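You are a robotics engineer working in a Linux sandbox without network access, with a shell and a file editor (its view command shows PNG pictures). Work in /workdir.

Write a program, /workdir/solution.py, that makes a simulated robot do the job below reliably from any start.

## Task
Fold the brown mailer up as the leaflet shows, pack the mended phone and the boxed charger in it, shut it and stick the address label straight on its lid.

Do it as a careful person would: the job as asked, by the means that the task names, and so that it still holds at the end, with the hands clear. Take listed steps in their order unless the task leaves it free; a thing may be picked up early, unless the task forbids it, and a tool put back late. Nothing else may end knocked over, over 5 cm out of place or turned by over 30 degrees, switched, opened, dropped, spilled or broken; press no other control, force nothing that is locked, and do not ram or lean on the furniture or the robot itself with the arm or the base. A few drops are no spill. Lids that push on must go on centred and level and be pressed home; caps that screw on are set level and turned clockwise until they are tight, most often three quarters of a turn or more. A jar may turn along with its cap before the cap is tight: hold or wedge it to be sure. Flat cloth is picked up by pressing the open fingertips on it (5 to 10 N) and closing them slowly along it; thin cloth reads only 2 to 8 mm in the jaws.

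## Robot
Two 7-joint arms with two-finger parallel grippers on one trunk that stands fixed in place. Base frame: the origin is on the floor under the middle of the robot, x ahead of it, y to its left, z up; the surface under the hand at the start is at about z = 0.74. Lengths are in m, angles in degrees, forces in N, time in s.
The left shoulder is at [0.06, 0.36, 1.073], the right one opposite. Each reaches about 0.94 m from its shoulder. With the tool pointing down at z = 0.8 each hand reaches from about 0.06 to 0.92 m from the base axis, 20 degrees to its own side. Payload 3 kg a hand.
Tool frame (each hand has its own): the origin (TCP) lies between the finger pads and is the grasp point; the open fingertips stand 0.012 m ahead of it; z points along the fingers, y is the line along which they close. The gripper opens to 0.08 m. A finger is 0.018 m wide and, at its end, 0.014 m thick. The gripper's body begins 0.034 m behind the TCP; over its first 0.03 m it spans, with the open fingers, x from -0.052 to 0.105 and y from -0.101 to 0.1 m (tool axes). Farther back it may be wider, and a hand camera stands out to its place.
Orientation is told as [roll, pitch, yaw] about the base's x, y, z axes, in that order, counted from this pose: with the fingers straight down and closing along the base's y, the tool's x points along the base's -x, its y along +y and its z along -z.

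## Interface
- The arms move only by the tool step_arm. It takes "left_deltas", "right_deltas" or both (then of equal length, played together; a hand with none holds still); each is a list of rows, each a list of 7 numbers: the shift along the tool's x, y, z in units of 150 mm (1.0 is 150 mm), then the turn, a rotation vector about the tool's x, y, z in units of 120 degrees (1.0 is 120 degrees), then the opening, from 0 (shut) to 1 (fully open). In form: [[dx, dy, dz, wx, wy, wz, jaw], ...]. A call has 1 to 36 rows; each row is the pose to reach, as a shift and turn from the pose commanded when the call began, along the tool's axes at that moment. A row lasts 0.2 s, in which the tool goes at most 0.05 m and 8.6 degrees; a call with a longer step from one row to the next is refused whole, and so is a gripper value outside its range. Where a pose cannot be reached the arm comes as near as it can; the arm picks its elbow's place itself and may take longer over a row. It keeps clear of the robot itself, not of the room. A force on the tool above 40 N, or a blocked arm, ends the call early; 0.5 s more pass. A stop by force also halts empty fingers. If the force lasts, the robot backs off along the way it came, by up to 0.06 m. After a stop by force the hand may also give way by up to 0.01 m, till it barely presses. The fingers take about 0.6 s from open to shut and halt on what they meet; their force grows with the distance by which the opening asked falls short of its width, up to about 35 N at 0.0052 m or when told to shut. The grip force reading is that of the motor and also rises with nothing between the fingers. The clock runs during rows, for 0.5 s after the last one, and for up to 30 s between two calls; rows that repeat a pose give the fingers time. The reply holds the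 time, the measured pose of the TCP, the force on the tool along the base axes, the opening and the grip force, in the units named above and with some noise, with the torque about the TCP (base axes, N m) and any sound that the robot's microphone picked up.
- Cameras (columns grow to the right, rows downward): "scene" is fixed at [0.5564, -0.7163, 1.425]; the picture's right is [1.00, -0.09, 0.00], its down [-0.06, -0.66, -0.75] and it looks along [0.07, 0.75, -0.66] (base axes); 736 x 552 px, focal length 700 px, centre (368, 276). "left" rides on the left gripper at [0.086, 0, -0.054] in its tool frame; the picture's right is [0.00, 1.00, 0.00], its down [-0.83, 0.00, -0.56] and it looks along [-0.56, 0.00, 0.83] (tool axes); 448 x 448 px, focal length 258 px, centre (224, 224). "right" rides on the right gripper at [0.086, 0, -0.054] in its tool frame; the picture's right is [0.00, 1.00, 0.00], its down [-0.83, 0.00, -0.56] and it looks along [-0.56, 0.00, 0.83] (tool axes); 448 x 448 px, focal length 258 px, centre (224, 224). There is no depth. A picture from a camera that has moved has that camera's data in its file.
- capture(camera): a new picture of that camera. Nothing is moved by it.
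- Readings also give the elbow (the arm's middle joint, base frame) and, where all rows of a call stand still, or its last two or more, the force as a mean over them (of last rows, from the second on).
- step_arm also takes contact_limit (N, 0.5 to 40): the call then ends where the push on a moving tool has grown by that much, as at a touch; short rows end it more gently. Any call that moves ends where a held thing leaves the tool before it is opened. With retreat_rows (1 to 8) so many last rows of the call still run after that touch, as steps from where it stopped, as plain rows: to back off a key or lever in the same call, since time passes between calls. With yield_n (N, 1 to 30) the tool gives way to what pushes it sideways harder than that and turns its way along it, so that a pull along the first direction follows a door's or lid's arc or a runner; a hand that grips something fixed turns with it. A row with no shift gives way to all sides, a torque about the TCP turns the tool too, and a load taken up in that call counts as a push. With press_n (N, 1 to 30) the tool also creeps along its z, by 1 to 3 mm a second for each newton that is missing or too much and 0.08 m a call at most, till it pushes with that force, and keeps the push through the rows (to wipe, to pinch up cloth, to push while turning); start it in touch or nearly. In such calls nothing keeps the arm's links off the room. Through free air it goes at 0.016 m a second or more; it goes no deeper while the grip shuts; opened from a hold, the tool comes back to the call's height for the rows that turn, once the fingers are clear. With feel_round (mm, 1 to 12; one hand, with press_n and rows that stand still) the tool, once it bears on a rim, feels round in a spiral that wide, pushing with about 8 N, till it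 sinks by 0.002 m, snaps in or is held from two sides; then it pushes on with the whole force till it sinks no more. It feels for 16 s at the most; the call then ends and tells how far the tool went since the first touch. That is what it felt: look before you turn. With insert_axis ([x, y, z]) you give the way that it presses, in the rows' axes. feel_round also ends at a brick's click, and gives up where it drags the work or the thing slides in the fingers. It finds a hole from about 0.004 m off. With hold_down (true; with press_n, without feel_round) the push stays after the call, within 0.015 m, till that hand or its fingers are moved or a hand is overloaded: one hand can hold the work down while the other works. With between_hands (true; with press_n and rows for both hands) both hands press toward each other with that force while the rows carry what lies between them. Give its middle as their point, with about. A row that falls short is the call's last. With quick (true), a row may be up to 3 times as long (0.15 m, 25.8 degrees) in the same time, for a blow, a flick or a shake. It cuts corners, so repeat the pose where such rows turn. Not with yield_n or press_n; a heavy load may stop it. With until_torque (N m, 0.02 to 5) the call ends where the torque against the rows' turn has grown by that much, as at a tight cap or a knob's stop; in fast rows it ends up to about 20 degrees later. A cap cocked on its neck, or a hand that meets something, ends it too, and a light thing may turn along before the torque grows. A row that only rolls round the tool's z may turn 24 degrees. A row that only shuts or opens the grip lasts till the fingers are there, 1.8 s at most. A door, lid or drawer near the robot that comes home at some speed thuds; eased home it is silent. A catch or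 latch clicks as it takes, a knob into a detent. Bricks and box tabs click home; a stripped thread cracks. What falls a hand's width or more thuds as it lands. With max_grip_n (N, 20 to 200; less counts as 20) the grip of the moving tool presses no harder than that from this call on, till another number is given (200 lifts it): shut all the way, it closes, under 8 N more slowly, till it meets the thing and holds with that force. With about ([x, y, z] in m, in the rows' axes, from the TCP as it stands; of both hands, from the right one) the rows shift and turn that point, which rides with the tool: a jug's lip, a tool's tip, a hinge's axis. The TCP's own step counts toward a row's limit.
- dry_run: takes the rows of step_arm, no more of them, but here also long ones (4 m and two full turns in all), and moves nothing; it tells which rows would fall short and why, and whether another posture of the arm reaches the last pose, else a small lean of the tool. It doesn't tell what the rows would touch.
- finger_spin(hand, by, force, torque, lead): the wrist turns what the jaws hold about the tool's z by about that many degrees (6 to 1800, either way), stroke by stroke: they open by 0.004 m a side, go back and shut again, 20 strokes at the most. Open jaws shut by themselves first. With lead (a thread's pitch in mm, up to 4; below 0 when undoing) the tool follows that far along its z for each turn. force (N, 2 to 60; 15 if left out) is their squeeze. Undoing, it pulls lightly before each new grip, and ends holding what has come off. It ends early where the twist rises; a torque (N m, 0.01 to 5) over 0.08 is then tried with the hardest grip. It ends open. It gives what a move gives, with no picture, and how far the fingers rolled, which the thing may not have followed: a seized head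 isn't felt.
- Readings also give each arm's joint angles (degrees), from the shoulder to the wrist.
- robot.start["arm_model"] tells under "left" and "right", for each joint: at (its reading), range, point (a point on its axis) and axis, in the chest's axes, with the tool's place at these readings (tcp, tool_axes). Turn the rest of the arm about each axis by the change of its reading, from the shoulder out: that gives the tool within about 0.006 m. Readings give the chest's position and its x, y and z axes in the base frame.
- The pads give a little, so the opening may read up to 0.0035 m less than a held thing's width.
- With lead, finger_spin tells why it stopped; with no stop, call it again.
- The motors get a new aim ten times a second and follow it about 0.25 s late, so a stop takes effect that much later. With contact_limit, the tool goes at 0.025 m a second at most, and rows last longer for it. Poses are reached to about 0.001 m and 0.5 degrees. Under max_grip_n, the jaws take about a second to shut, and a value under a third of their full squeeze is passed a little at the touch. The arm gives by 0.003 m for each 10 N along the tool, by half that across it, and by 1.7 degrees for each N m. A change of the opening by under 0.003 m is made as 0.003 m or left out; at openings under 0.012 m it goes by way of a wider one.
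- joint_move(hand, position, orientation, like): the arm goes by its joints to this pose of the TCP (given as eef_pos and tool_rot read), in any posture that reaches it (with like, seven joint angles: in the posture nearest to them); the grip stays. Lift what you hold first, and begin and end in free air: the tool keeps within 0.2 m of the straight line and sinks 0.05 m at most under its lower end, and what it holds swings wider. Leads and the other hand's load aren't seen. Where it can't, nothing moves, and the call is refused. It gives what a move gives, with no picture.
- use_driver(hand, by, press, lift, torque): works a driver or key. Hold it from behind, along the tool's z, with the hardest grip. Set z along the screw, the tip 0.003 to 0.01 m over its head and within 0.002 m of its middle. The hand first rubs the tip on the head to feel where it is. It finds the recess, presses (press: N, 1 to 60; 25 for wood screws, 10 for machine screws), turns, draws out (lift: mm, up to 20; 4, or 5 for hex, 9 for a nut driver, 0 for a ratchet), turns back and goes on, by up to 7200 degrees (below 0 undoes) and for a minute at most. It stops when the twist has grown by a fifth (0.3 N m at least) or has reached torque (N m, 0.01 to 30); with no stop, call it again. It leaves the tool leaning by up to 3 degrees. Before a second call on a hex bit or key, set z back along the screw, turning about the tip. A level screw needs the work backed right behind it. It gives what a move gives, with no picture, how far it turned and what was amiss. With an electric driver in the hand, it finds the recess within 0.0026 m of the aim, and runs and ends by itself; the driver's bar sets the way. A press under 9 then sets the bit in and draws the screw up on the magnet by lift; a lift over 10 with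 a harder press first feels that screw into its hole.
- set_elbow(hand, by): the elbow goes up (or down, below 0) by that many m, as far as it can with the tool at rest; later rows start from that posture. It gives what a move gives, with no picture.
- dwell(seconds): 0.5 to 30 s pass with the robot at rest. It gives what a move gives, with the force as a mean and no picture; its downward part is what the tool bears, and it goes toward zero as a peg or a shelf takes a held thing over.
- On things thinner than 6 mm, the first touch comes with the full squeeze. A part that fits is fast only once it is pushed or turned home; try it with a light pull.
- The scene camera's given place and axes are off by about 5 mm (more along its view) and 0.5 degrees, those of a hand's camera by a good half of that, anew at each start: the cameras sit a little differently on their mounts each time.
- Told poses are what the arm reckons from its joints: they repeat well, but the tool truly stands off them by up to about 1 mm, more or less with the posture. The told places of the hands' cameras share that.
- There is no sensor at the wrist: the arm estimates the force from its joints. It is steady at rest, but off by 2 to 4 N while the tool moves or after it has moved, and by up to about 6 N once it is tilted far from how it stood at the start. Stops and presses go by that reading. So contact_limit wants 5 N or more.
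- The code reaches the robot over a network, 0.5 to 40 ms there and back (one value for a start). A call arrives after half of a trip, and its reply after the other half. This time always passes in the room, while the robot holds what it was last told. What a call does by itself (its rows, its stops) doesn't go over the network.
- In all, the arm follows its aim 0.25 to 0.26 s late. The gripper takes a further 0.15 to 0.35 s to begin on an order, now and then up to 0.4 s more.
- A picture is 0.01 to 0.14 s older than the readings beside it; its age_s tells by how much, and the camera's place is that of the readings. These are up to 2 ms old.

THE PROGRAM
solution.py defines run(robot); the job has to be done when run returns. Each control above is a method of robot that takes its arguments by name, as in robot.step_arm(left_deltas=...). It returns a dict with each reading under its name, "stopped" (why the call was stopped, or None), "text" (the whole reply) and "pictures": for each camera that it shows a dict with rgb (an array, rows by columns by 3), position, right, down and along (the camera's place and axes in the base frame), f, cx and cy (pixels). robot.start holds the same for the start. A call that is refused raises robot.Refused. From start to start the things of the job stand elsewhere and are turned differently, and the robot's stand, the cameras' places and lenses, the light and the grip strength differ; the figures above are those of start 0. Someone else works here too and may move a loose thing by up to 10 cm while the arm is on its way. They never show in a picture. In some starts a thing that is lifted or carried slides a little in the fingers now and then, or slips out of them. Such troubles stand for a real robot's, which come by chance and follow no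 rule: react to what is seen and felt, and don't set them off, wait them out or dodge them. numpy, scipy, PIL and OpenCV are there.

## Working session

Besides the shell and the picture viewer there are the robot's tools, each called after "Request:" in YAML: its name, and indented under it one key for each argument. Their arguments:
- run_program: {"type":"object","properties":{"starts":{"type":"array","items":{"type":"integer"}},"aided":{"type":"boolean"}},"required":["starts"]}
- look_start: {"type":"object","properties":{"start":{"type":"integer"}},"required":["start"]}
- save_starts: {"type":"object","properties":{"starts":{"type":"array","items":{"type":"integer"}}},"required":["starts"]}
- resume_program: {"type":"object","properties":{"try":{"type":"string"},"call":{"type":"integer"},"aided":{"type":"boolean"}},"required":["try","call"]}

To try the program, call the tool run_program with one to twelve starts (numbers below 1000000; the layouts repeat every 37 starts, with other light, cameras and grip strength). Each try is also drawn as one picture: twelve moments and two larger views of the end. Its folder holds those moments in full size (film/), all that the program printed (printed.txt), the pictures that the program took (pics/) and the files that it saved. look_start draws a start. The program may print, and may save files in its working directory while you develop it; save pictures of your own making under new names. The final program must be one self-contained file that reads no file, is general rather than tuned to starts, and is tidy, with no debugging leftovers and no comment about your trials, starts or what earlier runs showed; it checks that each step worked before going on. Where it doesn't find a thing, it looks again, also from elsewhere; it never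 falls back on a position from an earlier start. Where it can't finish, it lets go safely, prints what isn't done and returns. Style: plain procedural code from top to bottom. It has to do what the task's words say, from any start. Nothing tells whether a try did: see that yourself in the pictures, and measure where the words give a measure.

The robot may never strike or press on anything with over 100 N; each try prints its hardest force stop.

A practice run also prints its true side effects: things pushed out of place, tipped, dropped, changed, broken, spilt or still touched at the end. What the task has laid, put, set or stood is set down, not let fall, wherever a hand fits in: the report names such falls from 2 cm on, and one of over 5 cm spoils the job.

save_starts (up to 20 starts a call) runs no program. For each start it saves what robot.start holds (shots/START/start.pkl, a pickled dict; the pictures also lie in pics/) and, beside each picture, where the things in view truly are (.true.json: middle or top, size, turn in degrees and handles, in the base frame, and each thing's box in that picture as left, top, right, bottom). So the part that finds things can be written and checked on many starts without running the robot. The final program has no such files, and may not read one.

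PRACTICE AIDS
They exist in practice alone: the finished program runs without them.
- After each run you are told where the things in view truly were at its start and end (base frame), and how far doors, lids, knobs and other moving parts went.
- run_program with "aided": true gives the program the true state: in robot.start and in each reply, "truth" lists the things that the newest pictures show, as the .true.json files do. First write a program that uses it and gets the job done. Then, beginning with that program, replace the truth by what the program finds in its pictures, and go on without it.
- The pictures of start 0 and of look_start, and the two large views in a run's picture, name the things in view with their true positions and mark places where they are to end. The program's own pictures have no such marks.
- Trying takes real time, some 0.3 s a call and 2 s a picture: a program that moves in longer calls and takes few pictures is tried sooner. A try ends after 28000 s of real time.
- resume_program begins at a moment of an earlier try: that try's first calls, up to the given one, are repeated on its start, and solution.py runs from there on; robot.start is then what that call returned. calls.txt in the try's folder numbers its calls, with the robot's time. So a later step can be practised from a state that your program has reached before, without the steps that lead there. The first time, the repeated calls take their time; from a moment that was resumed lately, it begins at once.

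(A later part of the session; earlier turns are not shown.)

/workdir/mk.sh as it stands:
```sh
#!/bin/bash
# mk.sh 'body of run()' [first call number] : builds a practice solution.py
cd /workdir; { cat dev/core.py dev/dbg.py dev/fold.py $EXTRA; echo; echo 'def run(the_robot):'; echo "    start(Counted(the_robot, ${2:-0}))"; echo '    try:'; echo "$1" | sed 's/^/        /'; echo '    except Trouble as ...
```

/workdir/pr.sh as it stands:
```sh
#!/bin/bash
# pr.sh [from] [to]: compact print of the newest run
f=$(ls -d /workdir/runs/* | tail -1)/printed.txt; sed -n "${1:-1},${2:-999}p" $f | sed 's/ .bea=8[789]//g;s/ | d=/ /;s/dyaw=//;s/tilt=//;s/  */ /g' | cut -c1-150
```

```bash
cd /workdir; cat dev/core.py dev/dbg.py
```

```text
import numpy as np
import cv2
from scipy.spatial.transform import Rotation

LEFT, RIGHT = -1, 1
NAME = {LEFT: 'left', RIGHT: 'right'}
DOWN = np.diag([-1., 1., -1.])

robot = None
STRICT = True
reading = {}
aim = {}
frame = {}


class Trouble(Exception):
    """A step did not work."""


def vec(*values):
    return np.array(values, float)


def sin(degrees):
    return np.sin(np.radians(degrees))


def cos(degrees):
    return np.cos(np.radians(degrees))


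def turn(axis, degrees):
    return Rotation.from_rotvec(np.asarray(axis, float) * np.radians(degrees)).as_matrix()


def spin(degrees):
    return turn((0, 0, 1), degrees)


def measured(hand):
    rotation = Rotation.from_euler('xyz', reading[NAME[hand] + '_tool_rot'], degrees=True).as_matrix() @ DOWN
    return np.array(reading[NAME[hand] + '_eef_pos']) * 1000, rotation


def gap(hand):
    return reading[NAME[hand] + '_finger_gap'] * 1000


def force(hand):
    return np.array(reading[NAME[hand] + '_wrist_force'])


def rows_along(hand, way, step, swing):
    """Poses from the present aim through the waypoints (place, rotation, opening; None keeps one)."""
    place, rotation, opening = aim[hand]
    rows = []
    for point in way:
        to, to_rotation, opening = [old if new is None else new for old, new in zip((place, rotation, opening), point)]
        axis = Rotation.from_matrix(rotation.T @ to_rotation).as_rotvec()
        count = max(1, int(np.ceil(max(np.linalg.norm(to - place) / step, np.degrees(np.linalg.norm(axis)) / swing) - 1e-6)))
        for share in np.arange(1, count + 1) / count:
            rows.append((place + share * (to - place), rotation @ Rotation.from_rotvec(axis * share).as_matrix(), opening))
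        place, rotation = to, to_rotation
    return rows


def move(ways, step=40., swing=8., **options):
    """Play waypoints for one or both hands. Tells why the move was stopped, or None."""
    paths = {hand: rows_along(hand, way, step, swing) for hand, way in ways.items()}
    length = max(map(len, paths.values()))
    for first in range(0, length, 36):
        deltas, last = {}, {}
        for hand, path in paths.items():
            place, rotation, _ = aim[hand]
            rows = (path + path[-1:] * length)[first:min(first + 36, length)]
            last[hand] = rows[-1]
            deltas[NAME[hand] + '_deltas'] = [
                [*map(float, rotation.T @ (to - place) / 150),
                 *map(float, Rotation.from_matrix(rotation.T @ to_rotation).as_rotvec(degrees=True) / 120),
                 float(np.clip(opening / 80, 0, 1))] for to, to_rotation, opening in rows]
        reading.update(robot.step_arm(**deltas, **options))
        stopped = reading['stopped']
        for hand, pose in last.items():
            short = np.linalg.norm(measured(hand)[0] - pose[0]) > 12
            aim[hand] = (*measured(hand), pose[2]) if stopped or short or 'press_n' in options else pose
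            if not stopped and 'out of reach' in reading['text']:
                aim[hand] = (*measured(hand), pose[2])
                stopped = f'the {NAME[hand]} arm fell short {local(measured(hand)[0])} of {local(pose[0])} ' + str(reading.get(NAME[hand] + '_joint angles')) + ' '.join(l for l in reading['text'].split('\n') if ':' not in l[:22])
        if stopped:
            if 'as much as was asked' not in stopped:
                print('   STOP', stopped[:400] if 'short' in stopped else stopped[:75])
                if STRICT: state('stopped'); raise Trouble(stopped[:60])
            return stopped


def go(hand, *way, **options):
    return move({hand: way}, **options)


def world(point):
    return frame['origin'] + frame['axes'] @ np.asarray(point, float)


def local(point):
    return (point - frame['origin']) @ frame['axes']


def at(side, point, camera, lean=(0, 0), finger=(0, 0), opening=0, back=0):
    """Hand pose that puts a point of the fingertips at a point of the mailer's frame.

    All is told for the right side and mirrored for the left. camera: bearing of the hand's camera;
    lean: how far the wrist leans from upright, and its bearing; finger: the tip's point (tool x, y).
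    """
    mirror = np.diag([side, 1., 1.])
    rotation = turn((-sin(lean[1]), cos(lean[1]), 0), lean[0]) @ spin(camera - 180) @ DOWN
    place = vec(*point) - rotation @ vec(*finger, 12 + back)
    return world(mirror @ place), frame['axes'] @ mirror @ rotation @ np.diag([1., side, 1.]), opening


def raised(pose, by):
    return pose[0] + vec(0, 0, by), pose[1], pose[2]


def jaws(hand, opening, **options):
    return go(hand, (None, None, opening), (None, None, None), **options)


def touch_down(hand, depth, limit=6):
    """Lower the hand slowly till it meets something. Tells how far it went, or None."""
    start = aim[hand][0][2]
    stopped = go(hand, raised(aim[hand], -depth), step=1., contact_limit=limit)
    return start - aim[hand][0][2] if stopped else None


def hold_down(hand, newtons=20):
    axis = aim[hand][1].T @ vec(0, 0, -1)
    return go(hand, *[(None, None, None)] * 5, press_n=newtons, hold_down=True, insert_axis=list(map(float, axis)))


def cross(hand, place, rotation):
    """Swing the arm to a pose in free air, with the elbow out to the side and away from the other arm."""
    bearing = np.degrees(np.arctan2(rotation[0, 0], -hand * rotation[1, 0]))
    like = [-70, 55, 75, 140, -80, 60, float(np.clip(-35 - bearing, -200, 110))]
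    angles = Rotation.from_matrix(rotation @ DOWN).as_euler('xyz', degrees=True)
    try:
        reading.update(robot.joint_move(hand=NAME[hand], position=list(map(float, place / 1000)),
                                        orientation=list(map(float, angles)), like=like))
        aim[hand] = (*measured(hand), aim[hand][2])
        if reading['stopped']: print('   JM', reading['stopped'][:200])
    except robot.Refused as why:
        print('   REFUSED', str(why)[:200])


def travel(hand, pose, height=150):
    """Rise, cross over at a safe height above the table, and sink to the pose."""
    level = max(frame['origin'][2] + height, pose[0][2])
    go(hand, raised(aim[hand], max(0, level - aim[hand][0][2])), (None, None, pose[2]))
    above = raised(pose, level - pose[0][2])
    cross(hand, *above[:2])
    easing = [raised(pose, by) for by in (30, 16, 7, 2) if pose[0][2] + by < level]
    return go(hand, above, *easing, pose)


def start(the_robot):
    global robot
    robot = the_robot
    reading.update(robot.start)
    if 'left_eef_pos' not in reading or 'capture' in reading.get('text', '')[:40]:
        reading.update(robot.dwell(seconds=.5))
    for hand in NAME:
        aim[hand] = (*measured(hand), min(80, gap(hand)))
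np.set_printoptions(precision=1, suppress=True, linewidth=200)
TRUTH = {}
def truth(cams=('right', 'left', 'scene'), need=None):
    TRUTH.clear()
    for c in cams:
        for t in robot.capture(camera=c).get('truth') or []: TRUTH[t['name']] = t
        if need and all(n in TRUTH for n in need): break
    return TRUTH
def true_frame():
    t = truth(need=['brown mailer']).get('brown mailer')
    if t is None: print('   (mailer unseen)'); return
    frame.update(origin=vec(t['centre'][0] * 1000, t['centre'][1] * 1000, 740), axes=spin(t['yaw']))
def short(n): return ''.join(w[0] for w in n.split()[2:-1]) + n.split()[-1][:2]
def state(tag='', only=None, cams=('right', 'left')):
    T = truth(cams); m = T.get('brown mailer'); s = ''
    if m:
        d = local(vec(*m['centre']) * 1000); s = f"d=({d[0]:.0f},{d[1]:.0f},{d[2]:.0f}) dyaw={(m['yaw'] - np.degrees(np.arctan2(frame['axes'][1, 0], frame['axes'][0, 0])) + 180) % 360 - 180:.0f} tilt={m['tilt']}"
    A = ' '.join(f"{short(n)}={t['now']:.0f}" for n, t in sorted(T.items()) if 'moves' in t and 'mailer' in n and (abs(t['now']) > 2.5 if only is None else any(short(n).startswith(o) for o in only.split())))
    F = ' '.join(f"{NAME[h][0].upper()}{(force(h) @ frame['axes']).round().astype(int)}" for h in NAME if np.abs(force(h)).max() > 2.5)
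    E = '' if 'sim' in vars(robot) else 'sw ' + ' '.join(f'{swivel(h):.0f}' for h in NAME)
    snd = ''
    print(f'{tag}: {A} | {s} | {F} {E} {snd}', ('| ' + robot.contacts()) if 'sim' in vars(robot) else '')
    if 'sim' in vars(robot): robot.snap(tag)

class Counted:
    def __init__(s, r, n=0): s.r = r; s.n = n; s.start = r.start; s.Refused = r.Refused
    def __getattr__(s, k):
        f = getattr(s.r, k)
        def g(**kw):
            s.n += 1; out = f(**kw)
            extra = [l for l in out.get('text', '').split('\n') if 'sound' in l or 'click' in l or 'thud' in l]
            if extra: print('   SOUND', s.n, extra)
            return out
        return g
def mark(tag): print(f'== {tag} @{getattr(robot, "n", "")}')

def swivel(h):
    sh = vec(60, -360 * h, 1073); w = measured(h)[0] - measured(h)[1][:, 2] * 208; u = (w - sh) / np.linalg.norm(w - sh); up = vec(0, 0, 1) - u * u[2]; up /= np.linalg.norm(up); v = vec(*reading[NAME[h] + '_elbow']) * 1000 - sh
    return np.degrees(np.arctan2(v @ np.cross(u, up), v @ up)) * h
```

```bash
cd /workdir; cat dev/fold.py
```

```text
def pin(hand, point, opening=80, lean=15, newtons=22, camera=0, toward=0):
    """Press the fingertips on a point of the mailer and keep them there."""
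    travel(hand, raised(at(hand, point, camera, (lean, toward), (9, 0), opening), 6))
    touch_down(hand, 14, 8)
    hold_down(hand, newtons)


def pin_side(hand):
    pin(hand, (128, 0, 3), opening=66)


def stand_clear(hand, point=(210, -60, 170)):
    travel(hand, at(hand, point, -90, opening=aim[hand][2]), height=150)


def lift_edge(hand, pusher, length, bite=3., run_up=9):
    """Bring a flat panel up to 48 degrees by the friction of a fingertip on its free edge.

    pusher(out, z) is the hand's pose with the fingertip that far out from the crease and at that height.
    """
    travel(hand, pusher(length + run_up, 8))
    floor = 8 - touch_down(hand, 14) + .6
    go(hand, pusher(length + run_up, floor), pusher(length + 6, floor))
    go(hand, pusher(length - bite, floor), step=3)
    state('in')
    go(hand, *[pusher((length - bite) * cos(a), floor + (length - bite) * sin(a)) for a in range(6, 49, 6)])
    state('48')


def fold_front_wall():
    def pusher(out, z):
        return at(RIGHT, (30, -51.5 - out, z), 0, finger=(0, -13))
    def on_wall(angle, radius, drop=0):
        return pusher(radius * cos(angle) + 1.5 * sin(angle), 1.5 + radius * sin(angle) - 1.5 * cos(angle) - drop)
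    stand_clear(RIGHT)
    pin(LEFT, (38, 55, 3), lean=22, newtons=25)
    lift_edge(RIGHT, pusher, 58, bite=4)
    go(RIGHT, pusher(15, 41), step=5)
    go(RIGHT, pusher(68, 30), step=10)
    state('rest')
    true_frame()
    pin(LEFT, (38, 112, 3), lean=22, newtons=25)
    go(RIGHT, on_wall(22, 66, 10), *[on_wall(a, 56, 10) for a in range(25, 91, 5)])
    state('90')
    go(RIGHT, *[on_wall(a, 53, (a - 95) / 15) for a in range(95, 141, 5)])
    state('140', 'fw lfe rfe')
    level = aim[RIGHT][0][2]
    go(RIGHT, *[raised(on_wall(a, 53), level - on_wall(a, 53)[0][2]) for a in np.linspace(140, 160, 14)], *[(None, None, None)] * 16, press_n=30, hold_down=True)
    state('164', 'fw lfe rfe')
    go(RIGHT, *[on_wall(a, 50) for a in range(140, 59, -10)])
    state('rest')


def flip_back_ear(side):
    def pusher(out, z):
        return at(side, (87.5 + out, 73, z), -90, finger=(0, 13))
    lift_edge(side, pusher, 47.5)
    go(side, pusher(0, 34), step=5)
    state('90')
    go(side, *[pusher(37 * cos(a), 3 + 37 * sin(a)) for a in range(110, 151, 10)], pusher(-45.5, 14), pusher(-47.5, 6))
    state('170')
    go(side, pusher(-37, 30), pusher(-12, 60), pusher(12, 70))
    state('rest')


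def grip_front_wall(side):
    travel(side, at(side, (58, -55, 38), 0, (12, -30), opening=50))
    jaws(side, 0)
    hold_down(side, 20)


def let_go(hand, opening=40):
    jaws(hand, opening)
    go(hand, raised(aim[hand], 50))


def fold_front_ear(side):
    def finger_at(x, y, opening=80, z=27):
        return at(side, (x, y, z), 0, finger=(0, -opening / 2 - 6.5), opening=opening)
    def around(angle, radius=35):
        return finger_at(87.5 + radius * cos(angle), -56 + radius * sin(angle), np.interp(angle, (-40, 20), (10, 56)), np.interp(angle, (-45, 20), (21, 27)))
    travel(side, around(-85))
    go(side, *[around(a) for a in range(-75, 46, 10)])
    state('45')
    go(side, *[around(a) for a in range(55, 116, 10)])
    state('115')
    go(side, *[finger_at(73, -24, o) for o in (48, 40, 30, 30)])
    state('closed')
    go(side, *[finger_at(x, -52.5 + o, o) for x, o in ((68, 26), (63, 21), (59, 16), (57, 12), (56, 8), (56, 6), (56, 6))])
    state('squeezed')
    go(side, *[finger_at(56, -56 + o, o) for o in (14, 24, 36, 50, 60, 60)])
    go(side, raised(aim[side], 60))
    state('rest')


def slide_mailer(hand, side, origin, axes):
    travel(hand, at(side, (87.5, 76, 16), -90, opening=40))
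    jaws(hand, 0)
    go(hand, raised(aim[hand], 2))
    place, rotation, _ = aim[hand]
    change = axes @ frame['axes'].T
    go(hand, (origin + change @ (place - frame['origin']), change @ rotation, 0), step=20, swing=6)
    go(hand, raised(aim[hand], -2))
    jaws(hand, 30)
    go(hand, raised(aim[hand], 60))


def on_back_ear(angle, press=0):
    """Left hand's pose with its inner fingertip on the slanted edge of the left back ear."""
    out, up = 37 - .56 * press, 45.6 - .83 * press
    point = (87.5, 51.5 + up * cos(angle) - out * sin(angle), 1.5 + up * sin(angle) + out * cos(angle))
    return at(LEFT, point, -90, (np.interp(angle, (0, 90), (12, 28)), -90), (9, 46.5), 80)


def push_back_wall_upright(angle, last=95):
    down = list(map(float, aim[LEFT][1].T @ vec(0, 0, -1)))
    rise = aim[LEFT][0][2] - on_back_ear(angle)[0][2]
    go(LEFT, *[raised(on_back_ear(a), rise) for a in np.linspace(angle, last, 16)], press_n=15, insert_axis=down)
    state('90')
    hold_down(LEFT, 18)
    state('held')


def raise_back_wall():
    travel(LEFT, on_back_ear(0, -8))
    go(LEFT, on_back_ear(0, 2), step=3)
    state('on')
    go(LEFT, *[on_back_ear(a, 2) for a in range(5, 56, 5)])
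    state('55')
    push_back_wall_upright(52, 99)
    reading.update(robot.dwell(seconds=3))
    go(LEFT, *[on_back_ear(a, -4 - (90 - a) / 4) for a in range(90, 39, -10)])
    state('rest')


def hold_back_wall(angle=47):
    travel(LEFT, on_back_ear(angle, -10))
    touch_down(LEFT, 25, 5)
    state('touch')
    push_back_wall_upright(angle)


def flip_inner_wall(side):
    def pusher(out, z, lean=0):
        return at(side, (155.6 + out, 0, z), 0, (lean, 0), (-9, 0), 76)
    lift_edge(side, pusher, 56)
    go(side, pusher(0, 40), step=5)
    state('90')
    go(side, *[pusher(42 * cos(a), 3 + 42 * sin(a), (a - 90) / 3.5) for a in range(100, 161, 10)], pusher(-35.6, 18, 21))
    touch_down(side, 10, 8)
    hold_down(side, 30)
    state('170')


def lift_outer_wall(side):
    def pusher(out, z):
        return at(side, (91 + out, 0, z), 0, (0, 0), (-9, 0), 60)
    lift_edge(side, pusher, 66, run_up=48)
    go(side, pusher(2, 46), *[(None, None, None)] * 10, step=6)
    state('90')
    go(side, pusher(59, 40), pusher(84, 40), step=10)
    state('rest')


def lock_side(side, y=-12):
    def clamp(x, z, lean, opening):
        return at(side, (x, y, z), -90, (lean, 0), (0, -opening / 2), opening)
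    def on_inner(angle, height):
        hinge = vec(np.interp(angle, (235, 270), (90, 84.5)), np.interp(angle, (235, 270), (66, 62)))
        span = vec(93, height) - hinge - 35 * vec(cos(angle), sin(angle)) - 1.5 * vec(sin(angle), -cos(angle))
        return clamp(93, height, np.degrees(np.arctan2(-span[1], span[0])), np.hypot(*span))
    travel(side, clamp(162, 62, 35, 80))
    go(side, clamp(140, 28, 35, 80), clamp(120, 36, 35, 80), clamp(93, 45, 35, 80), step=8)
    state('90')
    go(side, *[clamp(93, 45, 35, o) for o in (70, 60, 52, 52)])
    go(side, *[on_inner(*p) for p in np.linspace((185, 45), (230, 35), 10)])
    state('230')
    go(side, *[on_inner(*p) for p in np.linspace((230, 35), (268, 27), 9)])
    state('268')
    go(side, at(side, (88, y, 27), -90, opening=7), (None, None, None))
    state('squeezed')
    jaws(side, 11)
    touch_down(side, 18, 20)
    state('pressed')
    jaws(side, 30)
    go(side, raised(aim[side], 70))
    state('rest')


def bend_lid_back():
    def pusher(angle):
        return at(RIGHT, (62, 50 + 72 * sin(angle), 61 + 72 * cos(angle)), -90, (np.interp(angle, (0, 60), (30, 0)), -90), (-9, 0))
    travel(RIGHT, pusher(-35), 170)
    go(RIGHT, *[pusher(a) for a in range(-25, 96, 10)])
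    state('lid')
    go(RIGHT, *[pusher(a) for a in range(85, 0, -12)])
    state('rest')


def pin_wall_top(side):
    travel(side, at(side, (88, -10, 68), -90, (0, 0), (0, 46.5), 80))
    touch_down(side, 14, 8)
    hold_down(side, 25)
```

```bash
cd /workdir; cat dev/sim.py dev/play.py; tail -45 runs/036_start2/calls.txt | cut -c1-160; ls runs/036_start2 runs/036_start2/pics | head -60
```

```text
"""Rough replica (floating hands) with the robot's API, for designing paths."""
import numpy as np, mujoco, cv2, pickle, os
from scipy.spatial.transform import Rotation as Rot
from scipy.spatial import ConvexHull
R0 = np.diag([-1., 1., -1.])
def rect(x0, x1, y0, y1): return [(x0, y0), (x1, y0), (x1, y1), (x0, y1)]
PAN = {'base': (None, None, None, 0, [rect(-82, 82, -51.5, 51.5)] + [[(s * x, y) for x, y in r] for s in (1, -1) for r in (rect(82, 87, 11, 51.5), rect(82, 87, -51.5, -11), rect(87, 91, -51.5, 51.5))]),
       'front wall': ('base', (0, -51.5), (-1, 0, 0), 175, [rect(-87.5, -10, -109.5, -51.5), rect(10, 87.5, -109.5, -51.5), rect(-10, 10, -100, -51.5)]),
       'back wall': ('base', (0, 51.5), (1, 0, 0), 175, [rect(-87.5, 87.5, 51.5, 109.4)]),
       'lid': ('back wall', (0, 109.4), (1, 0, 0), 159, [rect(-79.5, 79.5, 109.4, 209.1)]),
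       'tuck flap': ('lid', (0, 209.1), (1, 0, 0), 149, [[(-74.5, 209.1), (74.5, 209.1), (74.5, 239), (68.6, 253), (54.5, 259), (-54.5, 259), (-68.6, 253), (-74.5, 239)]])}
for s, n in ((1, 'right'), (-1, 'left')):
    m = lambda P, t=1: [[(s * x, t * y) for x, y in P]]
    ear = [(87.5, 54), (135, 54), (135, 90), (110, 106), (87.5, 107)]
    PAN[n + ' front ear'] = ('front wall', (s * 87.5, -54), (0, -s, 0), 53, m(ear, -1))
    PAN[n + ' back ear'] = ('back wall', (s * 87.5, 54), (0, -s, 0), 53, m(ear))
    PAN[n + ' outer wall'] = ('base', (s * 91, 0), (0, -s, 0), 103, m(rect(91, 149, -52, 52)))
    PAN[n + ' wall top'] = (n + ' outer wall', (s * 149, 0), (0, -s, 0), 100, m(rect(149, 155.6, -48, 48)))
    PAN[n + ' inner wall'] = (n + ' wall top', (s * 155.6, 0), (0, -s, 0), 96, m([(155.6, -48), (211.5, -45.5), (211.5, 45.5), (155.6, 48)]) + m(rect(211.5, 214, -8, 8)))
    PAN[n + ' lid wing'] = ('lid', (s * 79.5, 111), (0, -s, 0), 91, m([(79.5, 111), (100, 120), (117, 138), (128, 153), (128, 183), (79.5, 202)]))
def box(x0, x1, y0, y1, z0, z1): return [(x, y, z) for x in (x0, x1) for y in (y0, y1) for z in (z0, z1)]
def cyl(r, z0, z1, cx=0, cy=0): return [(cx + r * np.cos(a), cy + r * np.sin(a), z) for a in np.arange(12) * np.pi / 6 for z in (z0, z1)]
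CAM = [tuple(np.array([86, 0, -54]) + Rot.from_euler('y', -34, degrees=True).apply(p)) for p in box(-18, 18, -18, 18, -24, 4)]
HAND = {'body': box(-19, 19, -97, 97, -34, -36) + box(-26, 26, -101, 101, -42, -60) + box(-31, 31, -85, 85, -70, -100) + box(-20, 20, -102, 102, -60, -100),
        'sensor': box(-52, -30, -18, 18, -80, -40), 'camera': CAM, 'stalk': [(x, y, z + d) for x, z in ((28, -98), (90, -66)) for y in (-6, 6) for d in (-6, 6)],
        'link7': cyl(44, -100, -250), 'knob': box(-20, 20, 0, 90, -112, -150)}
FING = {'pad': box(-9, 9, 0, 13, -7, 12), 'slant': [(x, y, z) for x in (-9, 9) for y, z in ((6, -7), (13, -7), (15, -23), (24, -23))], 'mount': box(-10, 10, 10, 24, -34, -23)}
def build(mu_t, mu_c, mu_f):
    assets, S = [], {}
    def geom(name, pts, o=(0, 0, 0), extra=''):
        P = (np.array(pts, float) - o) / 1000; S[name] = P
        lo, hi = P.min(0), P.max(0)
        if len(P) == 8 and all(len(np.unique(P[:, i].round(6))) == 2 for i in range(3)):
            S[name] = P - (lo + hi) / 2
            return f'<geom name="{name}" type="box" pos="{" ".join(map(str, (lo + hi) / 2))}" size="{" ".join(map(str, (hi - lo) / 2))}" {extra}/>'
        assets.append(f'<mesh name="{name}" vertex="{" ".join(map(str, P.ravel()))}"/>')
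        return f'<geom name="{name}" type="mesh" mesh="{name}" {extra}/>'
    def panel(n, po):
        par, piv, ax, L, polys = PAN[n]; o = np.array([*(piv or (0, 0)), 1.5])
        x = f'<body name="{n}" pos="{" ".join(map(str, (o - po) / 1000))}">'
        x += '<freejoint name="mailer"/>' if par is None else f'<joint name="{n}" axis="{" ".join(map(str, ax))}" stiffness="{.4 * L / 175}" damping="{.004 * L / 175}" armature="2e-5" range="-100 172" frictionloss="{.003 * L / 175}"/>'
        for i, p in enumerate(polys): x += geom(f'{n}#{i}', [(a, b, z) for a, b in p for z in (0, 3)], o, f'density="170" friction="{mu_c}"')
        return x + ''.join(panel(k, o) for k in PAN if PAN[k][0] == n) + '</body>'
    w = panel('base', np.zeros(3))
    for h, ct in (('left', 2), ('right', 4)):
        e = f'contype="{ct}" conaffinity="{7 - ct}" density="1" '
        w += f'<body name="{h}" gravcomp="1"><freejoint name="{h}"/><inertial pos="0 0 0" mass="3" diaginertia=".03 .03 .03"/>' + ''.join(geom(f'{h[0].upper()}.{k}', v, extra=e + 'friction=".6"') for k, v in HAND.items())
        for s in (1, -1):
            w += f'<body name="{h}{s}" gravcomp="1"><joint name="{h}{s}" type="slide" axis="0 {s} 0" range="0 .04" damping="150"/><inertial pos="0 0 0" mass=".1" diaginertia="1e-4 1e-4 1e-4"/>'
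            w += ''.join(geom(f'{h[0].upper()}.{k}{"+" if s > 0 else "-"}', [(x, s * y, z) for x, y, z in v], extra=e + f'friction="{mu_f}"') for k, v in FING.items()) + '</body>'
        w += '</body>'
    for n, sz, ms in (('mended phone', (25, 59, 8.5), .1), ('boxed charger', (26, 37, 9.5), .05)):
        w += f'<body name="{n}"><freejoint name="{n}"/>' + geom(n, box(-sz[0], sz[0], -sz[1], sz[1], -sz[2], sz[2]), extra=f'mass="{ms}" friction=".5"') + '</body>'
    xml = f'''<mujoco><option timestep=".001" integrator="implicitfast" cone="elliptic" impratio="10"/><default><geom solref=".003 1" solimp=".98 .995 .001"/></default><asset>{"".join(assets)}</asset>
    <worldbody><geom name="table" type="box" pos=".925 0 .69" size=".5 1 .05" friction="{mu_t}" priority="1"/>{w}</worldbody>
    <equality>{"".join(f'<joint joint1="{h}1" joint2="{h}-1" solref=".004 1"/>' for h in ("left", "right"))}</equality></mujoco>'''
    return mujoco.MjModel.from_xml_string(xml)
class Refused(Exception): pass
class Robot:
    Refused = Refused
    def __init__(s, state=None, at=(.52, -.06, -90), mu_t=.6, mu_c=.55, mu_f=.6, angles=None):
        s.m = m = build(mu_t, mu_c, mu_f); s.d = d = mujoco.MjData(m); s.sim = True
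        s.hn = [n for n in PAN if n != 'base']; s.hq = np.array([m.joint(n).qposadr[0] for n in s.hn])
        s.put('mailer', (at[0], at[1], .7415), Rot.from_euler('z', at[2], degrees=True).as_matrix())
        s.put('mended phone', (.5, .6, .7485), np.eye(3)); s.put('boxed charger', (.7, .6, .7495), np.eye(3))
        s.cmd = {'left': [np.array([.54, .25, 1.03]), R0, 1.], 'right': [np.array([.6, -.25, 1.]), R0, 1.]}
        for h in s.cmd:
            s.put(h, *s.cmd[h][:2])
            for k in (1, -1): d.joint(f'{h}{k}').qpos = .04
        s.push = {'left': np.zeros(3), 'right': np.zeros(3)}; s.rest = np.zeros(16); s.peak = np.zeros(16); s.age = np.zeros(16); s.hj = np.array([m.joint(n).id for n in s.hn]); s.hl = np.array([PAN[n][3] for n in s.hn]); s.aim = {h: list(c) for h, c in s.cmd.items()}; s.grip = {h: 35 for h in s.cmd}
        if state:
            z = pickle.load(open(f'/workdir/dev/states/{state}.pkl', 'rb')); d.qpos[:] = z['q']; s.rest = z['rest']; s.peak = z['peak']; s.age = z['age']; s.cmd = z['cmd']; s.push = z['push']; s.aim = z['aim']
        for n, (a, r) in (angles or {}).items(): i = s.hn.index(n); d.qpos[s.hq[i]] = np.radians(a); s.rest[i] = r; s.peak[i] = abs(r) / .6 + 13.5
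        s.F = {h: np.zeros(3) for h in s.cmd}; s.creep = z['creep'] if state else {h: np.zeros(3) for h in s.cmd}; s.touch = {}; s.frames = []; s.film = 0
        mujoco.mj_forward(m, d); s.run(.1); s.start = s.reply()
    def put(s, n, p, R): s.d.joint(n).qpos[:] = [*p, *Rot.from_matrix(R).as_quat(scalar_first=True)]
    def save(s, name):
        os.makedirs('/workdir/dev/states', exist_ok=True)
        pickle.dump(dict(q=s.d.qpos.copy(), rest=s.rest, creep=s.creep, peak=s.peak, age=s.age, cmd=s.cmd, push=s.push, aim=s.aim), open(f'/workdir/dev/states/{name}.pkl', 'wb'))
    def pose(s, h): b = s.d.body(h); return b.xpos.copy(), b.xmat.reshape(3, 3).copy()
    def run(s, T, goal=None, lim=40, F0=None):
        m, d = s.m, s.d; n = max(1, round(T / .005)); a0 = {h: list(a) for h, a in s.aim.items()}
        rv = {h: Rot.from_matrix(g[1] @ a0[h][1].T).as_rotvec() for h, g in (goal or {}).items()}
        for i in range(n):
            for h in s.cmd:
                if goal and h in goal:
                    t = (i + 1) / n; s.aim[h][0] = a0[h][0] + t * (goal[h][0] - a0[h][0]); s.aim[h][1] = cv2.Rodrigues(rv[h] * t)[0] @ a0[h][1]
                pn = np.linalg.norm(s.push[h])
                if pn:
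                    u = s.push[h] / pn; s.creep[h] += u * np.clip((pn + s.F[h] @ u) * .002, -.02, .02) * .005
                    if s.creep[h] @ u > .015: s.creep[h] = u * .015
                s.aim[h][2] += np.clip(s.cmd[h][2] - s.aim[h][2], -.005 / .6, .005 / .6)
            th = np.degrees(d.qpos[s.hq])
            s.peak = np.maximum(s.peak, np.abs(th)); work = np.abs(th - s.rest) > .6 * (.4 * s.peak + 8.1)
            s.age = np.where(work & (s.peak > 25), s.age + (1 - s.age) * .005 / 2.5, s.age); gain = .6 * (1 + .14 * s.age)
            s.rest = np.maximum(s.rest, np.where(th > 0, gain * (th - 13.5), -200)); s.rest = np.minimum(s.rest, np.where(th < 0, gain * (th + 13.5), 200))
            s.rest = np.where((th >= 0) & (s.rest > th + 14.5), th + 14.5, np.where((th <= 0) & (s.rest < th - 14.5), th - 14.5, s.rest))
            pk = np.maximum(s.peak, 13.5)
            m.jnt_stiffness[s.hj] = s.hl / 175 * .22 * np.interp(pk, (13.5, 20, 34, 62, 85, 117, 150), (1, .96, .87, .77, .68, .6, .52)) * (1 - .25 * s.age) / np.radians(.4 * pk + 8.1)
            m.qpos_spring[s.hq] = np.radians(s.rest)
            for k in range(5):
                for h in s.cmd:
                    b = d.body(h); R = b.xmat.reshape(3, 3); j = d.joint(h); e = s.aim[h][0] + s.creep[h] - b.xpos; z = R[:, 2]
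                    F = 6667 * e - 3334 * z * (z @ e); s.F[h] += .05 * (-F + 220 * j.qvel[:3] - s.F[h])
                    E = s.aim[h][1] @ R.T
                    b.xfrc_applied[:3] = F - 220 * j.qvel[:3]
                    b.xfrc_applied[3:] = 33.7 * .5 * np.array([E[2, 1] - E[1, 2], E[0, 2] - E[2, 0], E[1, 0] - E[0, 1]]) - 1.8 * R @ j.qvel[3:]
                    for q in (1, -1):
                        jj = d.joint(f'{h}{q}'); jj.qfrc_applied = min(s.grip[h], max(-s.grip[h], 13000 * (s.aim[h][2] * .04 - (.002 if s.aim[h][2] == 0 else 0) - jj.qpos[0])))
                mujoco.mj_step(m, d)
            if i % 10 == 0: s.log()
            for h in (goal or {}):
                if np.linalg.norm(s.F[h]) > 40: return f'{h} hand: force passed its limit at 40 N'
                if F0 and np.linalg.norm(s.F[h] - F0[h]) > lim: return 'the push grew by as much as was asked'
    def log(s):
        f = np.zeros(6); acc = {}
        for i in range(s.d.ncon):
            c = s.d.contact[i]; k = tuple(sorted(s.m.geom(g).name.split('#')[0] for g in c.geom)); mujoco.mj_contactForce(s.m, s.d, i, f); acc[k] = acc.get(k, 0) + f[0]
        for k, v in acc.items(): s.touch[k] = max(s.touch.get(k, 0), v)
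    def contacts(s, lim=1.):
        sh = lambda n: n if n[1] == '.' or ' ' not in n else ''.join(w[0] for w in n.split()[:-1]) + n.split()[-1][:2]
        o = ' '.join(f'{sh(a)}/{sh(b)}={v:.0f}' for (a, b), v in sorted(s.touch.items()) if v > lim and not ('table' in (a, b) and a[1] != '.') and not (a[1:5] == '.pad' and a[0] == getattr(s, 'quiet', ''))); s.touch = {}; return o
    def truth(s):
        out = [dict(name='brown mailer ' + n, now=round(float(np.degrees(s.d.qpos[q])), 1), moves='turns') for n, q in zip(s.hn, s.hq)]
        for n, b in (('brown mailer', 'base'), ('mended phone',) * 2, ('boxed charger',) * 2):
            p, R = s.pose(b); out.append(dict(name=n, centre=p, yaw=round(float(np.degrees(np.arctan2(R[1, 0], R[0, 0]))), 1), tilt=round(float(np.degrees(np.arccos(min(1, R[2, 2]))))))) 
        return out
    def reply(s, stopped=None):
        r = dict(stopped=stopped, text='', clock=s.d.time, truth=s.truth(), pictures={c: {} for c in ('left', 'right', 'scene')})
        for h in s.cmd:
            p, R = s.pose(h); r[h + '_eef_pos'] = p; r[h + '_tool_rot'] = Rot.from_matrix(R @ R0).as_euler('xyz', degrees=True)
            r[h + '_wrist_force'] = s.F[h].copy(); r[h + '_finger_gap'] = float(2 * s.d.joint(h + '1').qpos[0])
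        return r
    def capture(s, camera): return s.reply()
    def joint_move(s, hand, position, orientation, like):
        s.cmd[hand][:2] = np.array(position), Rot.from_euler('xyz', orientation, degrees=True).as_matrix() @ R0; s.push[hand] = np.zeros(3); s.creep[hand] = np.zeros(3)
        stop = s.run(1.5, {hand: s.cmd[hand]}); s.run(.15); return s.reply(stop)
    def dwell(s, seconds): s.run(min(seconds, 4)); return s.reply()
    def step_arm(s, left_deltas=None, right_deltas=None, contact_limit=None, press_n=None, hold_down=False, insert_axis=None, max_grip_n=None):
        rows = {h: r for h, r in (('left', left_deltas), ('right', right_deltas)) if r}; c0 = {h: list(s.cmd[h]) for h in rows}; F0 = {h: s.F[h].copy() for h in rows}; stop = None
        for h in rows:
            s.push[h] = np.zeros(3); s.aim[h][0] = s.aim[h][0] + s.creep[h]; s.creep[h] = np.zeros(3)
            if max_grip_n: s.grip[h] = min(35, max_grip_n)
        for i in range(len(next(iter(rows.values())))):
            T = .2
            for h, r in rows.items():
                r = np.array(r[i]); p, R = c0[h][0] + c0[h][1] @ r[:3] * .15, c0[h][1] @ Rot.from_rotvec(np.radians(r[3:6] * 120)).as_matrix()
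                dist = np.linalg.norm(p - s.cmd[h][0])
                if dist > .0501: raise Refused('step too long')
                if contact_limit: T = max(T, dist / .025)
                if dist < 1e-6 and r[6] != s.cmd[h][2]: T = max(T, .7)
                s.cmd[h] = [p, R, r[6]]
                if press_n: s.push[h] = c0[h][1] @ np.array(insert_axis or (0, 0, 1.)) * press_n
            stop = s.run(T, {h: s.cmd[h] for h in rows}, contact_limit or 99, F0 if contact_limit else None)
            if s.film and i % s.film == s.film - 1: s.snap()
            if stop: break
        if stop or press_n:
            for h in rows:
                s.cmd[h][:2] = s.pose(h)
                if stop: s.push[h] *= 0; s.aim[h][:2] = s.pose(h); s.creep[h] *= 0
        s.run(.25)
        if press_n and not hold_down:
            for h in rows: s.push[h] *= 0
        return s.reply(stop)
    view = dict(az=-90, el=25, c=(0, 30, 50), w=420)
    def snap(s, tag='', **kw): s.frames.append(render(s.m, s.d, tag, **{**s.view, **kw}))
    def sheet(s, most=16, cols=4, f="/workdir/view/a.png"):
        fr = s.frames if len(s.frames) <= most else [s.frames[int(i)] for i in np.linspace(0, len(s.frames) - 1, most)]
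        fr = fr + [fr[0] * 0] * (-len(fr) % cols); cv2.imwrite(f, np.vstack([np.hstack(fr[i:i + cols]) for i in range(0, len(fr), cols)])); s.frames = []
_H = {}
def render(m, d, tag, az, el, c, w, size=(400, 300), frame=None):
    """orthographic; az = direction (mailer frame) from which it is seen"""
    b = d.body('base'); yaw = np.arctan2(b.xmat[3], b.xmat[0]); o = np.array([*b.xpos[:2], .74]); M = Rot.from_euler('z', yaw).as_matrix()
    a, e = np.radians([az, el]); out = np.array([np.cos(a) * np.cos(e), np.sin(a) * np.cos(e), np.sin(e)]); rt = np.array([-np.sin(a), np.cos(a), 0]); A = np.array([rt, -np.cross(out, rt), out])
    img = np.full((size[1], size[0], 3), 235, np.uint8); zb = np.full(size[::-1], -1e9); idb = np.zeros(size[::-1], int); k = size[0] / w
    for g in range(1, m.ngeom):
        if g not in _H:
            P = np.array(box(-1, 1, -1, 1, -1, 1)) * m.geom_size[g] if m.geom_type[g] == 6 else m.mesh_vert[m.mesh_vertadr[m.geom_dataid[g]]:][:m.mesh_vertnum[m.geom_dataid[g]]].astype(float)
            _H[g] = P, ConvexHull(P)
        P, H = _H[g]; R = d.geom_xmat[g].reshape(3, 3); Q = (((P @ R.T + d.geom_xpos[g] - o) @ M) * 1000 - c) @ A.T * k + [size[0] / 2, size[1] / 2, 0]; N = H.equations[:, :3] @ R.T @ M @ A.T; nm = m.geom(g).name
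        col = np.array((230, 170, 150) if nm[:2] == 'L.' else (150, 150, 235) if nm[:2] == 'R.' else (90, 190, 90) if nm[:4] in ('mend', 'boxe') else (90, 160, 215))
        for t, n in zip(H.simplices, N):
            if n[2] < .02: continue
            T = Q[t]; x0, y0 = np.maximum(T[:, :2].min(0).astype(int), 0); x1, y1 = np.minimum(T[:, :2].max(0).astype(int) + 2, size)
            if x1 <= x0 or y1 <= y0: continue
            mk = np.zeros((y1 - y0, x1 - x0), np.uint8); cv2.fillConvexPoly(mk, ((T[:, :2] - [x0, y0]) * 16).astype(np.int32), 1, shift=4)
            yy, xx = np.mgrid[y0:y1, x0:x1]; z = np.clip(T[0, 2] - (n[0] * (xx - T[0, 0]) + n[1] * (yy - T[0, 1])) / n[2], T[:, 2].min(), T[:, 2].max()); ok = (mk > 0) & (z > zb[y0:y1, x0:x1])
            zb[y0:y1, x0:x1][ok] = z[ok]; idb[y0:y1, x0:x1][ok] = m.geom_bodyid[g]; img[y0:y1, x0:x1][ok] = col * (.65 + .35 * n @ np.array([.4, -.6, .69]))
    img[:-1, :-1][(idb[1:, :-1] != idb[:-1, :-1]) | (idb[:-1, 1:] != idb[:-1, :-1])] = 40
    cv2.putText(img, f'{tag} {d.time:.1f}', (3, 14), 0, .45, (0, 0, 0)); img[-1] = img[:, -1] = 0
    return img
import sys,time; sys.path.insert(0,'/workdir/dev')
import sim
for f in ('core','dbg','fold'): exec(compile(open(f'/workdir/dev/{f}.py').read(),f,'exec'))
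STRICT=False
def begin(st=None,**kw):
    r=sim.Robot(st,**kw); start(r); true_frame(); return r
EARS={"front wall":(87,87),**{f"{a} {b} ear":(90,90 if b=="back" else 95) for a in("left","right") for b in("front","back")}}
exec(sys.argv[1])
264 312.0 s step_arm
265 315.2 s step_arm
266 315.3 s capture
267 315.3 s capture
268 319.0 s step_arm
269 319.0 s capture
270 319.0 s capture
271 320.5 s step_arm
272 320.5 s capture
273 320.6 s capture
274 320.6 s capture
275 322.3 s step_arm
276 323.9 s joint_move
277 325.6 s step_arm
278 328.7 s step_arm
279 328.7 s capture
280 328.7 s capture
281 330.8 s step_arm
282 330.8 s capture
283 330.9 s capture
284 330.9 s capture
285 332.4 s step_arm
286 334.4 s joint_move
287 336.1 s step_arm
288 339.2 s step_arm
289 339.2 s capture
290 339.2 s capture
291 340.6 s step_arm
292 343.1 s step_arm
293 343.1 s capture
294 343.1 s capture
295 346.2 s step_arm
296 346.2 s capture
297 346.2 s capture
298 347.9 s step_arm
299 347.9 s capture
300 347.9 s capture
301 349.8 s step_arm
302 353.9 s step_arm
303 353.9 s capture
304 353.9 s capture
305 355.2 s step_arm
306 356.1 s step_arm
307 356.1 s capture
308 356.1 s capture
runs/036_start2:
calls.txt
film
film.png
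pics
printed.txt
solution.py

runs/036_start2/pics:
093_right.json
093_right.png
094_right.json
094_right.png
112_right.json
112_right.png
113_left.json
113_left.png
116_right.json
116_right.png
117_left.json
117_left.png
120_right.json
120_right.png
121_left.json
121_left.png
122_right.json
122_right.png
131_right.json
131_right.png
132_left.json
132_left.png
134_right.json
134_right.png
135_left.json
135_left.png
138_right.json
138_right.png
139_left.json
139_left.png
141_right.json
141_right.png
142_left.json
142_left.png
146_right.json
146_right.png
153_right.json
153_right.png
159_right.json
159_right.png
160_left.json
160_left.png
163_right.json
163_right.png
164_left.json
164_left.png
166_right.json
166_right.png
167_left.json
167_left.png
169_right.json
```

```bash
cd /workdir; ./pr.sh | tail -40
```

```text
164: fwa=164 lfea=-79 rfea=-79 (1,3,1) 1 0 | L[-3 1 24] R[ 7 -16 32] sw 74 55 
rest: fwa=92 lfea=-38 rfea=-38 (1,3,2) 1 0 | L[-4 0 26] sw 74 52 
== ears @123
45: fwa=84 lfea=-38 rfea=70 (0,0,2) 0 0 | L[-2 -2 19] sw 78 55 
115: fwa=83 lfea=-38 rfea=139 (0,0,2) 0 0 | L[-2 -3 20] sw 78 56 
closed: fwa=83 lfea=-38 rfea=138 (0,0,2) 0 0 | L[-1 -3 19] sw 78 56 
squeezed: fwa=84 lfea=-38 rfea=172 (-0,-1,2) -1 0 | L[-5 -3 20] R[2 6 0] sw 78 56 
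rest: fwa=84 lfea=-38 rfea=94 (1,-1,2) -1 0 | L[-4 -3 19] sw 78 54 
45: fwa=84 lfea=69 rfea=94 (0,0,2) -1 0 | L[-1 -3 -1] R[ 0 -3 20] sw 62 60 
115: fwa=84 lfea=139 rfea=94 (0,0,2) -1 0 | R[ 0 -3 19] sw 63 60 
closed: fwa=84 lfea=138 rfea=94 (0,0,2) -1 0 | R[ 1 -3 19] sw 64 60 
squeezed: fwa=84 lfea=172 rfea=94 (0,0,2) 0 0 | L[-6 1 -1] R[ 4 -4 20] sw 63 60 
rest: fwa=84 lfea=93 rfea=94 (0,0,2) 0 0 | R[ 3 -3 20] sw 63 60 
== side @185
in: fwa=84 lfea=93 rfea=94 (0,0,2) 0 0 | L[-5 -3 21] R[ 4 -1 -2] sw 67 57 
48: fwa=84 lfea=93 rfea=94 riwa=32 rwto=15 (0,0,1) 0 0 | L[-7 -4 23] R[ 6 -2 2] sw 67 55 
90: fwa=84 lfea=93 rfea=94 riwa=80 rwto=9 (0,0,1) 0 0 | L[-6 -4 23] R[4 0 3] sw 67 55 
170: fwa=84 lfea=93 rfea=94 riwa=155 rwto=25 (0,0,1) 0 0 | L[-5 -3 22] R[-2 -3 30] sw 66 69 
on: fwa=84 lfea=93 rfea=94 riwa=155 rwto=25 (0,0,1) 0 0 | L[0 2 3] R[-2 -4 31] sw 79 69 
55: fwa=84 lbea=90 lfea=93 rfea=94 riwa=155 rwto=25 (-0,-2,1) 1 0 | L[0 3 3] R[-2 -3 30] sw 75 68 
90: bwa=93 fwa=84 lbea=91 lfea=93 rfea=94 riwa=155 rwto=25 (-0,-2,1) 1 0 | L[-1 -6 12] R[-2 -2 30] sw 72 68 
held: bwa=93 lbea=91 lfea=93 rfea=94 riwa=155 rwto=25 (-0,-2,1) 1 0 | L[-3 -7 18] R[-1 -2 30] sw 73 69 
rest: lfea=93 rfea=94 riwa=155 rwto=25 (-0,-1,1) 1 0 | L[-1 -3 -1] R[-1 -4 31] sw 74 68 
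in: bwa=48 fwa=84 lfea=93 rfea=94 riwa=101 rwto=11 (0,0,1) 0 0 | L[-3 -5 20] R[ 6 -2 -1] sw 79 57 
48: bwa=48 fwa=84 lfea=93 rfea=94 riwa=94 rowa=47 rwto=12 (0,1,1) 0 0 | L[-3 -5 21] R[ 4 -1 0] sw 79 56 
90: bwa=48 fwa=84 lfea=93 rfea=94 riwa=92 rowa=89 rwto=9 (0,1,2) 0 0 | L[-3 -5 21] sw 79 57 
rest: bwa=47 fwa=84 lfea=93 rfea=94 riwa=92 rowa=46 rwto=10 (1,1,1) 0 0 | L[-3 -5 22] R[-3 -1 -1] sw 79 55 
== hold @261
touch: bwa=47 fwa=84 lfea=93 rfea=94 riwa=92 rowa=46 rwto=10 (-1,-1,1) 0 0 | sw 62 69 
90: bwa=93 fwa=84 lbea=91 lfea=93 riwa=92 rwto=10 (-1,0,1) 0 0 | L[-2 -1 17] sw 58 69 
held: bwa=93 fwa=84 lbea=91 lfea=93 riwa=92 rwto=10 (-1,0,1) 0 0 | L[-2 -1 19] sw 58 69 
lid: bwa=93 lfea=93 li=-99 riwa=92 rowa=46 rwto=10 (5,9,1) 6 0 | L[ 1 -2 17] R[-2 2 4] sw 58 69 
rest: lfea=93 li=-51 rfea=94 riwa=92 rwto=10 (5,9,1) 6 0 | L[ 1 -2 18] sw 58 62 
== lock @283
90: bwa=93 fwa=84 lfea=93 rfea=94 riwa=92 rowa=89 rwto=10 (0,0,2) 0 0 | L[-1 -3 19] R[ 4 1 -1] sw 58 82 
230: bwa=92 fwa=84 lfea=93 li=-51 rfea=94 riwa=124 rowa=90 rwto=16 (0,0,1) 0 0 | L[ 0 -2 19] sw 57 67 
268: bwa=92 fwa=84 lfea=93 li=-51 rfea=90 riwa=129 rowa=90 rwto=38 (0,0,1) 0 0 | L[ 0 -1 19] R[-8 -2 9] sw 57 62 
squeezed: bwa=92 fwa=84 lfea=93 li=-51 rfea=90 riwa=125 rowa=90 rwto=49 (0,0,1) 0 0 | L[ 0 -1 19] R[-5 0 5] sw 57 62 
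pressed: bwa=92 fwa=84 lbea=86 lfea=93 li=-51 rfea=90 riwa=123 rowa=90 rwto=52 (1,-0,1) 0 0 | L[ 0 -3 19] R[-4 0 1] sw 57 61 
rest: fwa=84 lbea=86 lfea=93 rfea=90 riwa=122 rowa=90 rwto=39 (1,-0,2) 0 0 | L[ 0 -2 18] R[-1 1 -3] sw 57 59 
```

```bash
cd /workdir; ./mk.sh "true_frame()
aim[RIGHT] = (*measured(RIGHT), 11)
state('start'); print(local(measured(RIGHT)[0]), gap(RIGHT))
for n in (15, 22, 30):
    go(RIGHT, *[(None, None, None)] * 10, press_n=n, hold_down=True)
    state(f'press{n}'); print(local(measured(RIGHT)[0]), gap(RIGHT))
go(RIGHT, *[(None, None, 8)] * 10, press_n=30, hold_down=True)
state('tight'); print(local(measured(RIGHT)[0]), gap(RIGHT))
go(RIGHT, *[(None, None, 14)] * 10, press_n=30, hold_down=True)
state('loose'); print(local(measured(RIGHT)[0]), gap(RIGHT))
jaws(RIGHT, 30)
go(RIGHT, raised(aim[RIGHT], 70))
state('rest')" 304
```

```text
(no output)
```

Request:
resume_program:
  try: "036_start2"
  call: 302
  aided: true

```text
start 2: the program ran to its end; ended at 369 s after 22 calls; force stops 0; side effects: parcel left back ear is still touched; picture: runs/037_start2/film.png
truly, at the start (base frame, m): brown mailer middle [0.515, -0.114, 0.741], turned -87.0 degrees; mended phone middle [0.464, 0.164, 0.748], turned -140.0 degrees; brown mailer inside top [0.519, -0.114, 0.743], turned -87.0 degrees; boxed charger middle [0.675, 0.098, 0.749], turned -34.0 degrees; address label middle [0.684, -0.37, 0.815], turned -94.0 degrees; brown mailer right inner wall middle [0.524, -0.298, 0.741], turned to -0.0 degrees (shut 90.0, open 0.0); brown mailer right wall top middle [0.522, -0.266, 0.741], turned to -0.0 degrees (shut 90.0, open 0.0); brown mailer right outer wall middle [0.521, -0.234, 0.741], turned to -0.0 degrees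 (shut 90.0, open 0.0); label feeder middle [0.729, -0.374, 0.777], turned -94.0 degrees; brown mailer right back ear middle [0.599, -0.22, 0.741], turned to 0.0 degrees (shut 90.0, open 0.0); keypad middle [0.615, 0.37, 0.756], turned -90.0 degrees; brown mailer right front ear middle [0.441, -0.228, 0.741], turned to -0.0 degrees (shut 90.0, open 0.0); brown mailer right lid wing middle [0.68, -0.207, 0.741], turned to 0.0 degrees (shut 90.0, open 0.0); brown mailer left lid wing middle [0.67, -0.006, 0.741], turned to 0.0 degrees (shut 90.0, open 0.0); brown mailer left inner wall middle [0.507, 0.07, 0.741], turned to -0.0 degrees (shut 90.0, open 0.0); brown mailer left back ear middle [0.589, -0.001, 0.741], turned to 0.0 degrees (shut 90.0, open 0.0)
truly, at the end (base frame, m): brown mailer middle [0.535, -0.138, 0.742], turned -82.0 degrees; brown mailer inside top [0.539, -0.137, 0.743], turned -82.0 degrees; boxed charger middle [0.675, 0.098, 0.749], turned -34.0 degrees; address label middle [0.684, -0.37, 0.815], turned -94.0 degrees; brown mailer right wall top middle [0.547, -0.225, 0.802], turned to 58.1 degrees (shut 90.0, open 0.0); brown mailer right inner wall middle [0.546, -0.215, 0.776], turned to 108.0 degrees (shut 90.0, open 0.0); brown mailer left back ear middle [0.551, -0.045, 0.768], turned to 85.7 degrees (shut 90.0, open 0.0); brown mailer right outer wall middle [0.548, -0.228, 0.771], turned to 89.5 degrees (shut 90.0, open 0.0); brown mailer right front ear middle [0.516, -0.229, 0.772], turned to 89.4 degrees (shut 90.0, open 0.0); brown mailer left wall top middle [0.515, 0.013, 0.742], turned to 0.7 degrees (shut 90.0, open 0.0); brown mailer left outer wall middle [0.519, -0.019, 0.742], turned to 0.9 degrees (shut 90.0, open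 0.0); brown mailer left inner wall middle [0.51, 0.045, 0.743], turned to -0.0 degrees (shut 90.0, open 0.0); brown mailer left front ear middle [0.492, -0.056, 0.771], turned to 92.9 degrees (shut 90.0, open 0.0); brown mailer left lid wing middle [0.609, -0.026, 0.832], turned to 0.6 degrees (shut 90.0, open 0.0); brown mailer right lid wing middle [0.636, -0.225, 0.833], turned to 0.0 degrees (shut 90.0, open 0.0); brown mailer front wall middle [0.482, -0.145, 0.77], turned to 84.5 degrees (shut 90.0, open 0.0)
truly, parts that move: brown mailer right inner wall turns from 90 (shut) to 0 (open) degrees: -0 at the start, -0 to 154.9 on the way, 108 at the end; brown mailer right wall top turns from 90 (shut) to 0 (open) degrees: -0 at the start, -0 to 71.3 on the way, 58.1 at the end; brown mailer right outer wall turns from 90 (shut) to 0 (open) degrees: -0 at the start, -0.3 to 90.5 on the way, 89.5 at the end; brown mailer right back ear turns from 90 (shut) to 0 (open) degrees: 0 at the start, 0 to 91.2 on the way, 90 at the end; brown mailer right front ear turns from 90 (shut) to 0 (open) degrees: -0 at the start, -78.8 to 172 on the way, 89.4 at the end; brown mailer right lid wing turns from 90 (shut) to 0 (open) degrees: 0 at the start, 0 to 0.7 on the way, 0 at the end; brown mailer left lid wing turns from 90 (shut) to 0 (open) degrees: 0 at the start, 0 to 0.7 on the way, 0.6 at the end; brown mailer left inner wall turns from 90 (shut) to 0 (open) degrees: -0 at the start, -0 to -0 on the way, -0 at the end
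start: bwa=92 fwa=84 lbea=86 lfea=93 li=-51 rfea=90 riwa=123 rowa=90 rwto=52 | d=(0,0,1) dyaw=0 tilt=0 | L[ 0 -3 19] R[-4  0  1] sw 57 61  
[ 85.8 -11.3  30.6] 12.200000000000001
press15: bwa=92 fwa=84 lbea=86 lfea=93 li=-51 rfea=90 riwa=121 rowa=90 rwto=54 | d=(0,0,1) dyaw=0 tilt=0 | L[ 1 -2 18] R[-3 -1 15] sw 57 61  
[ 85.9 -11.3  30.3] 12.200000000000001
press22: bwa=92 fwa=84 lbea=86 lfea=93 li=-51 rfea=90 riwa=119 rowa=90 rwto=57 | d=(0,0,1) dyaw=0 tilt=0 | L[ 1 -2 18] R[-2 -2 22] sw 57 61  
[ 85.9 -11.2  30.1] 12.200000000000001
press30: bwa=92 fwa=84 lbea=86 lfea=93 li=-51 rfea=90 riwa=105 rowa=90 rwto=71 | d=(0,0,1) dyaw=0 tilt=0 | L[ 1 -2 18] R[-1 -5 30] sw 57 61  
[ 85.7 -10.9  28.6] 13.299999999999999
tight: bwa=92 fwa=84 lbea=86 lfea=93 li=-51 rfea=90 riwa=105 rowa=90 rwto=71 | d=(0,0,1) dyaw=0 tilt=0 | L[ 1 -2 18] R[-1 -4 28] sw 57 61  
[ 85.8 -10.9  28.6] 12.7
loose: bwa=92 fwa=84 lbea=86 lfea=93 li=-51 rfea=90 riwa=104 rowa=90 rwto=71 | d=(0,0,1) dyaw=0 tilt=0 | L[ 1 -2 18] R[ 0 -4 30] sw 57 61  
[ 85.4 -10.8  28.6] 13.799999999999999
rest: fwa=84 lbea=86 lfea=93 rfea=89 riwa=108 rowa=90 rwto=58 | d=(0,0,2) dyaw=0 tilt=0 | L[ 0 -4 18] sw 57 59
```

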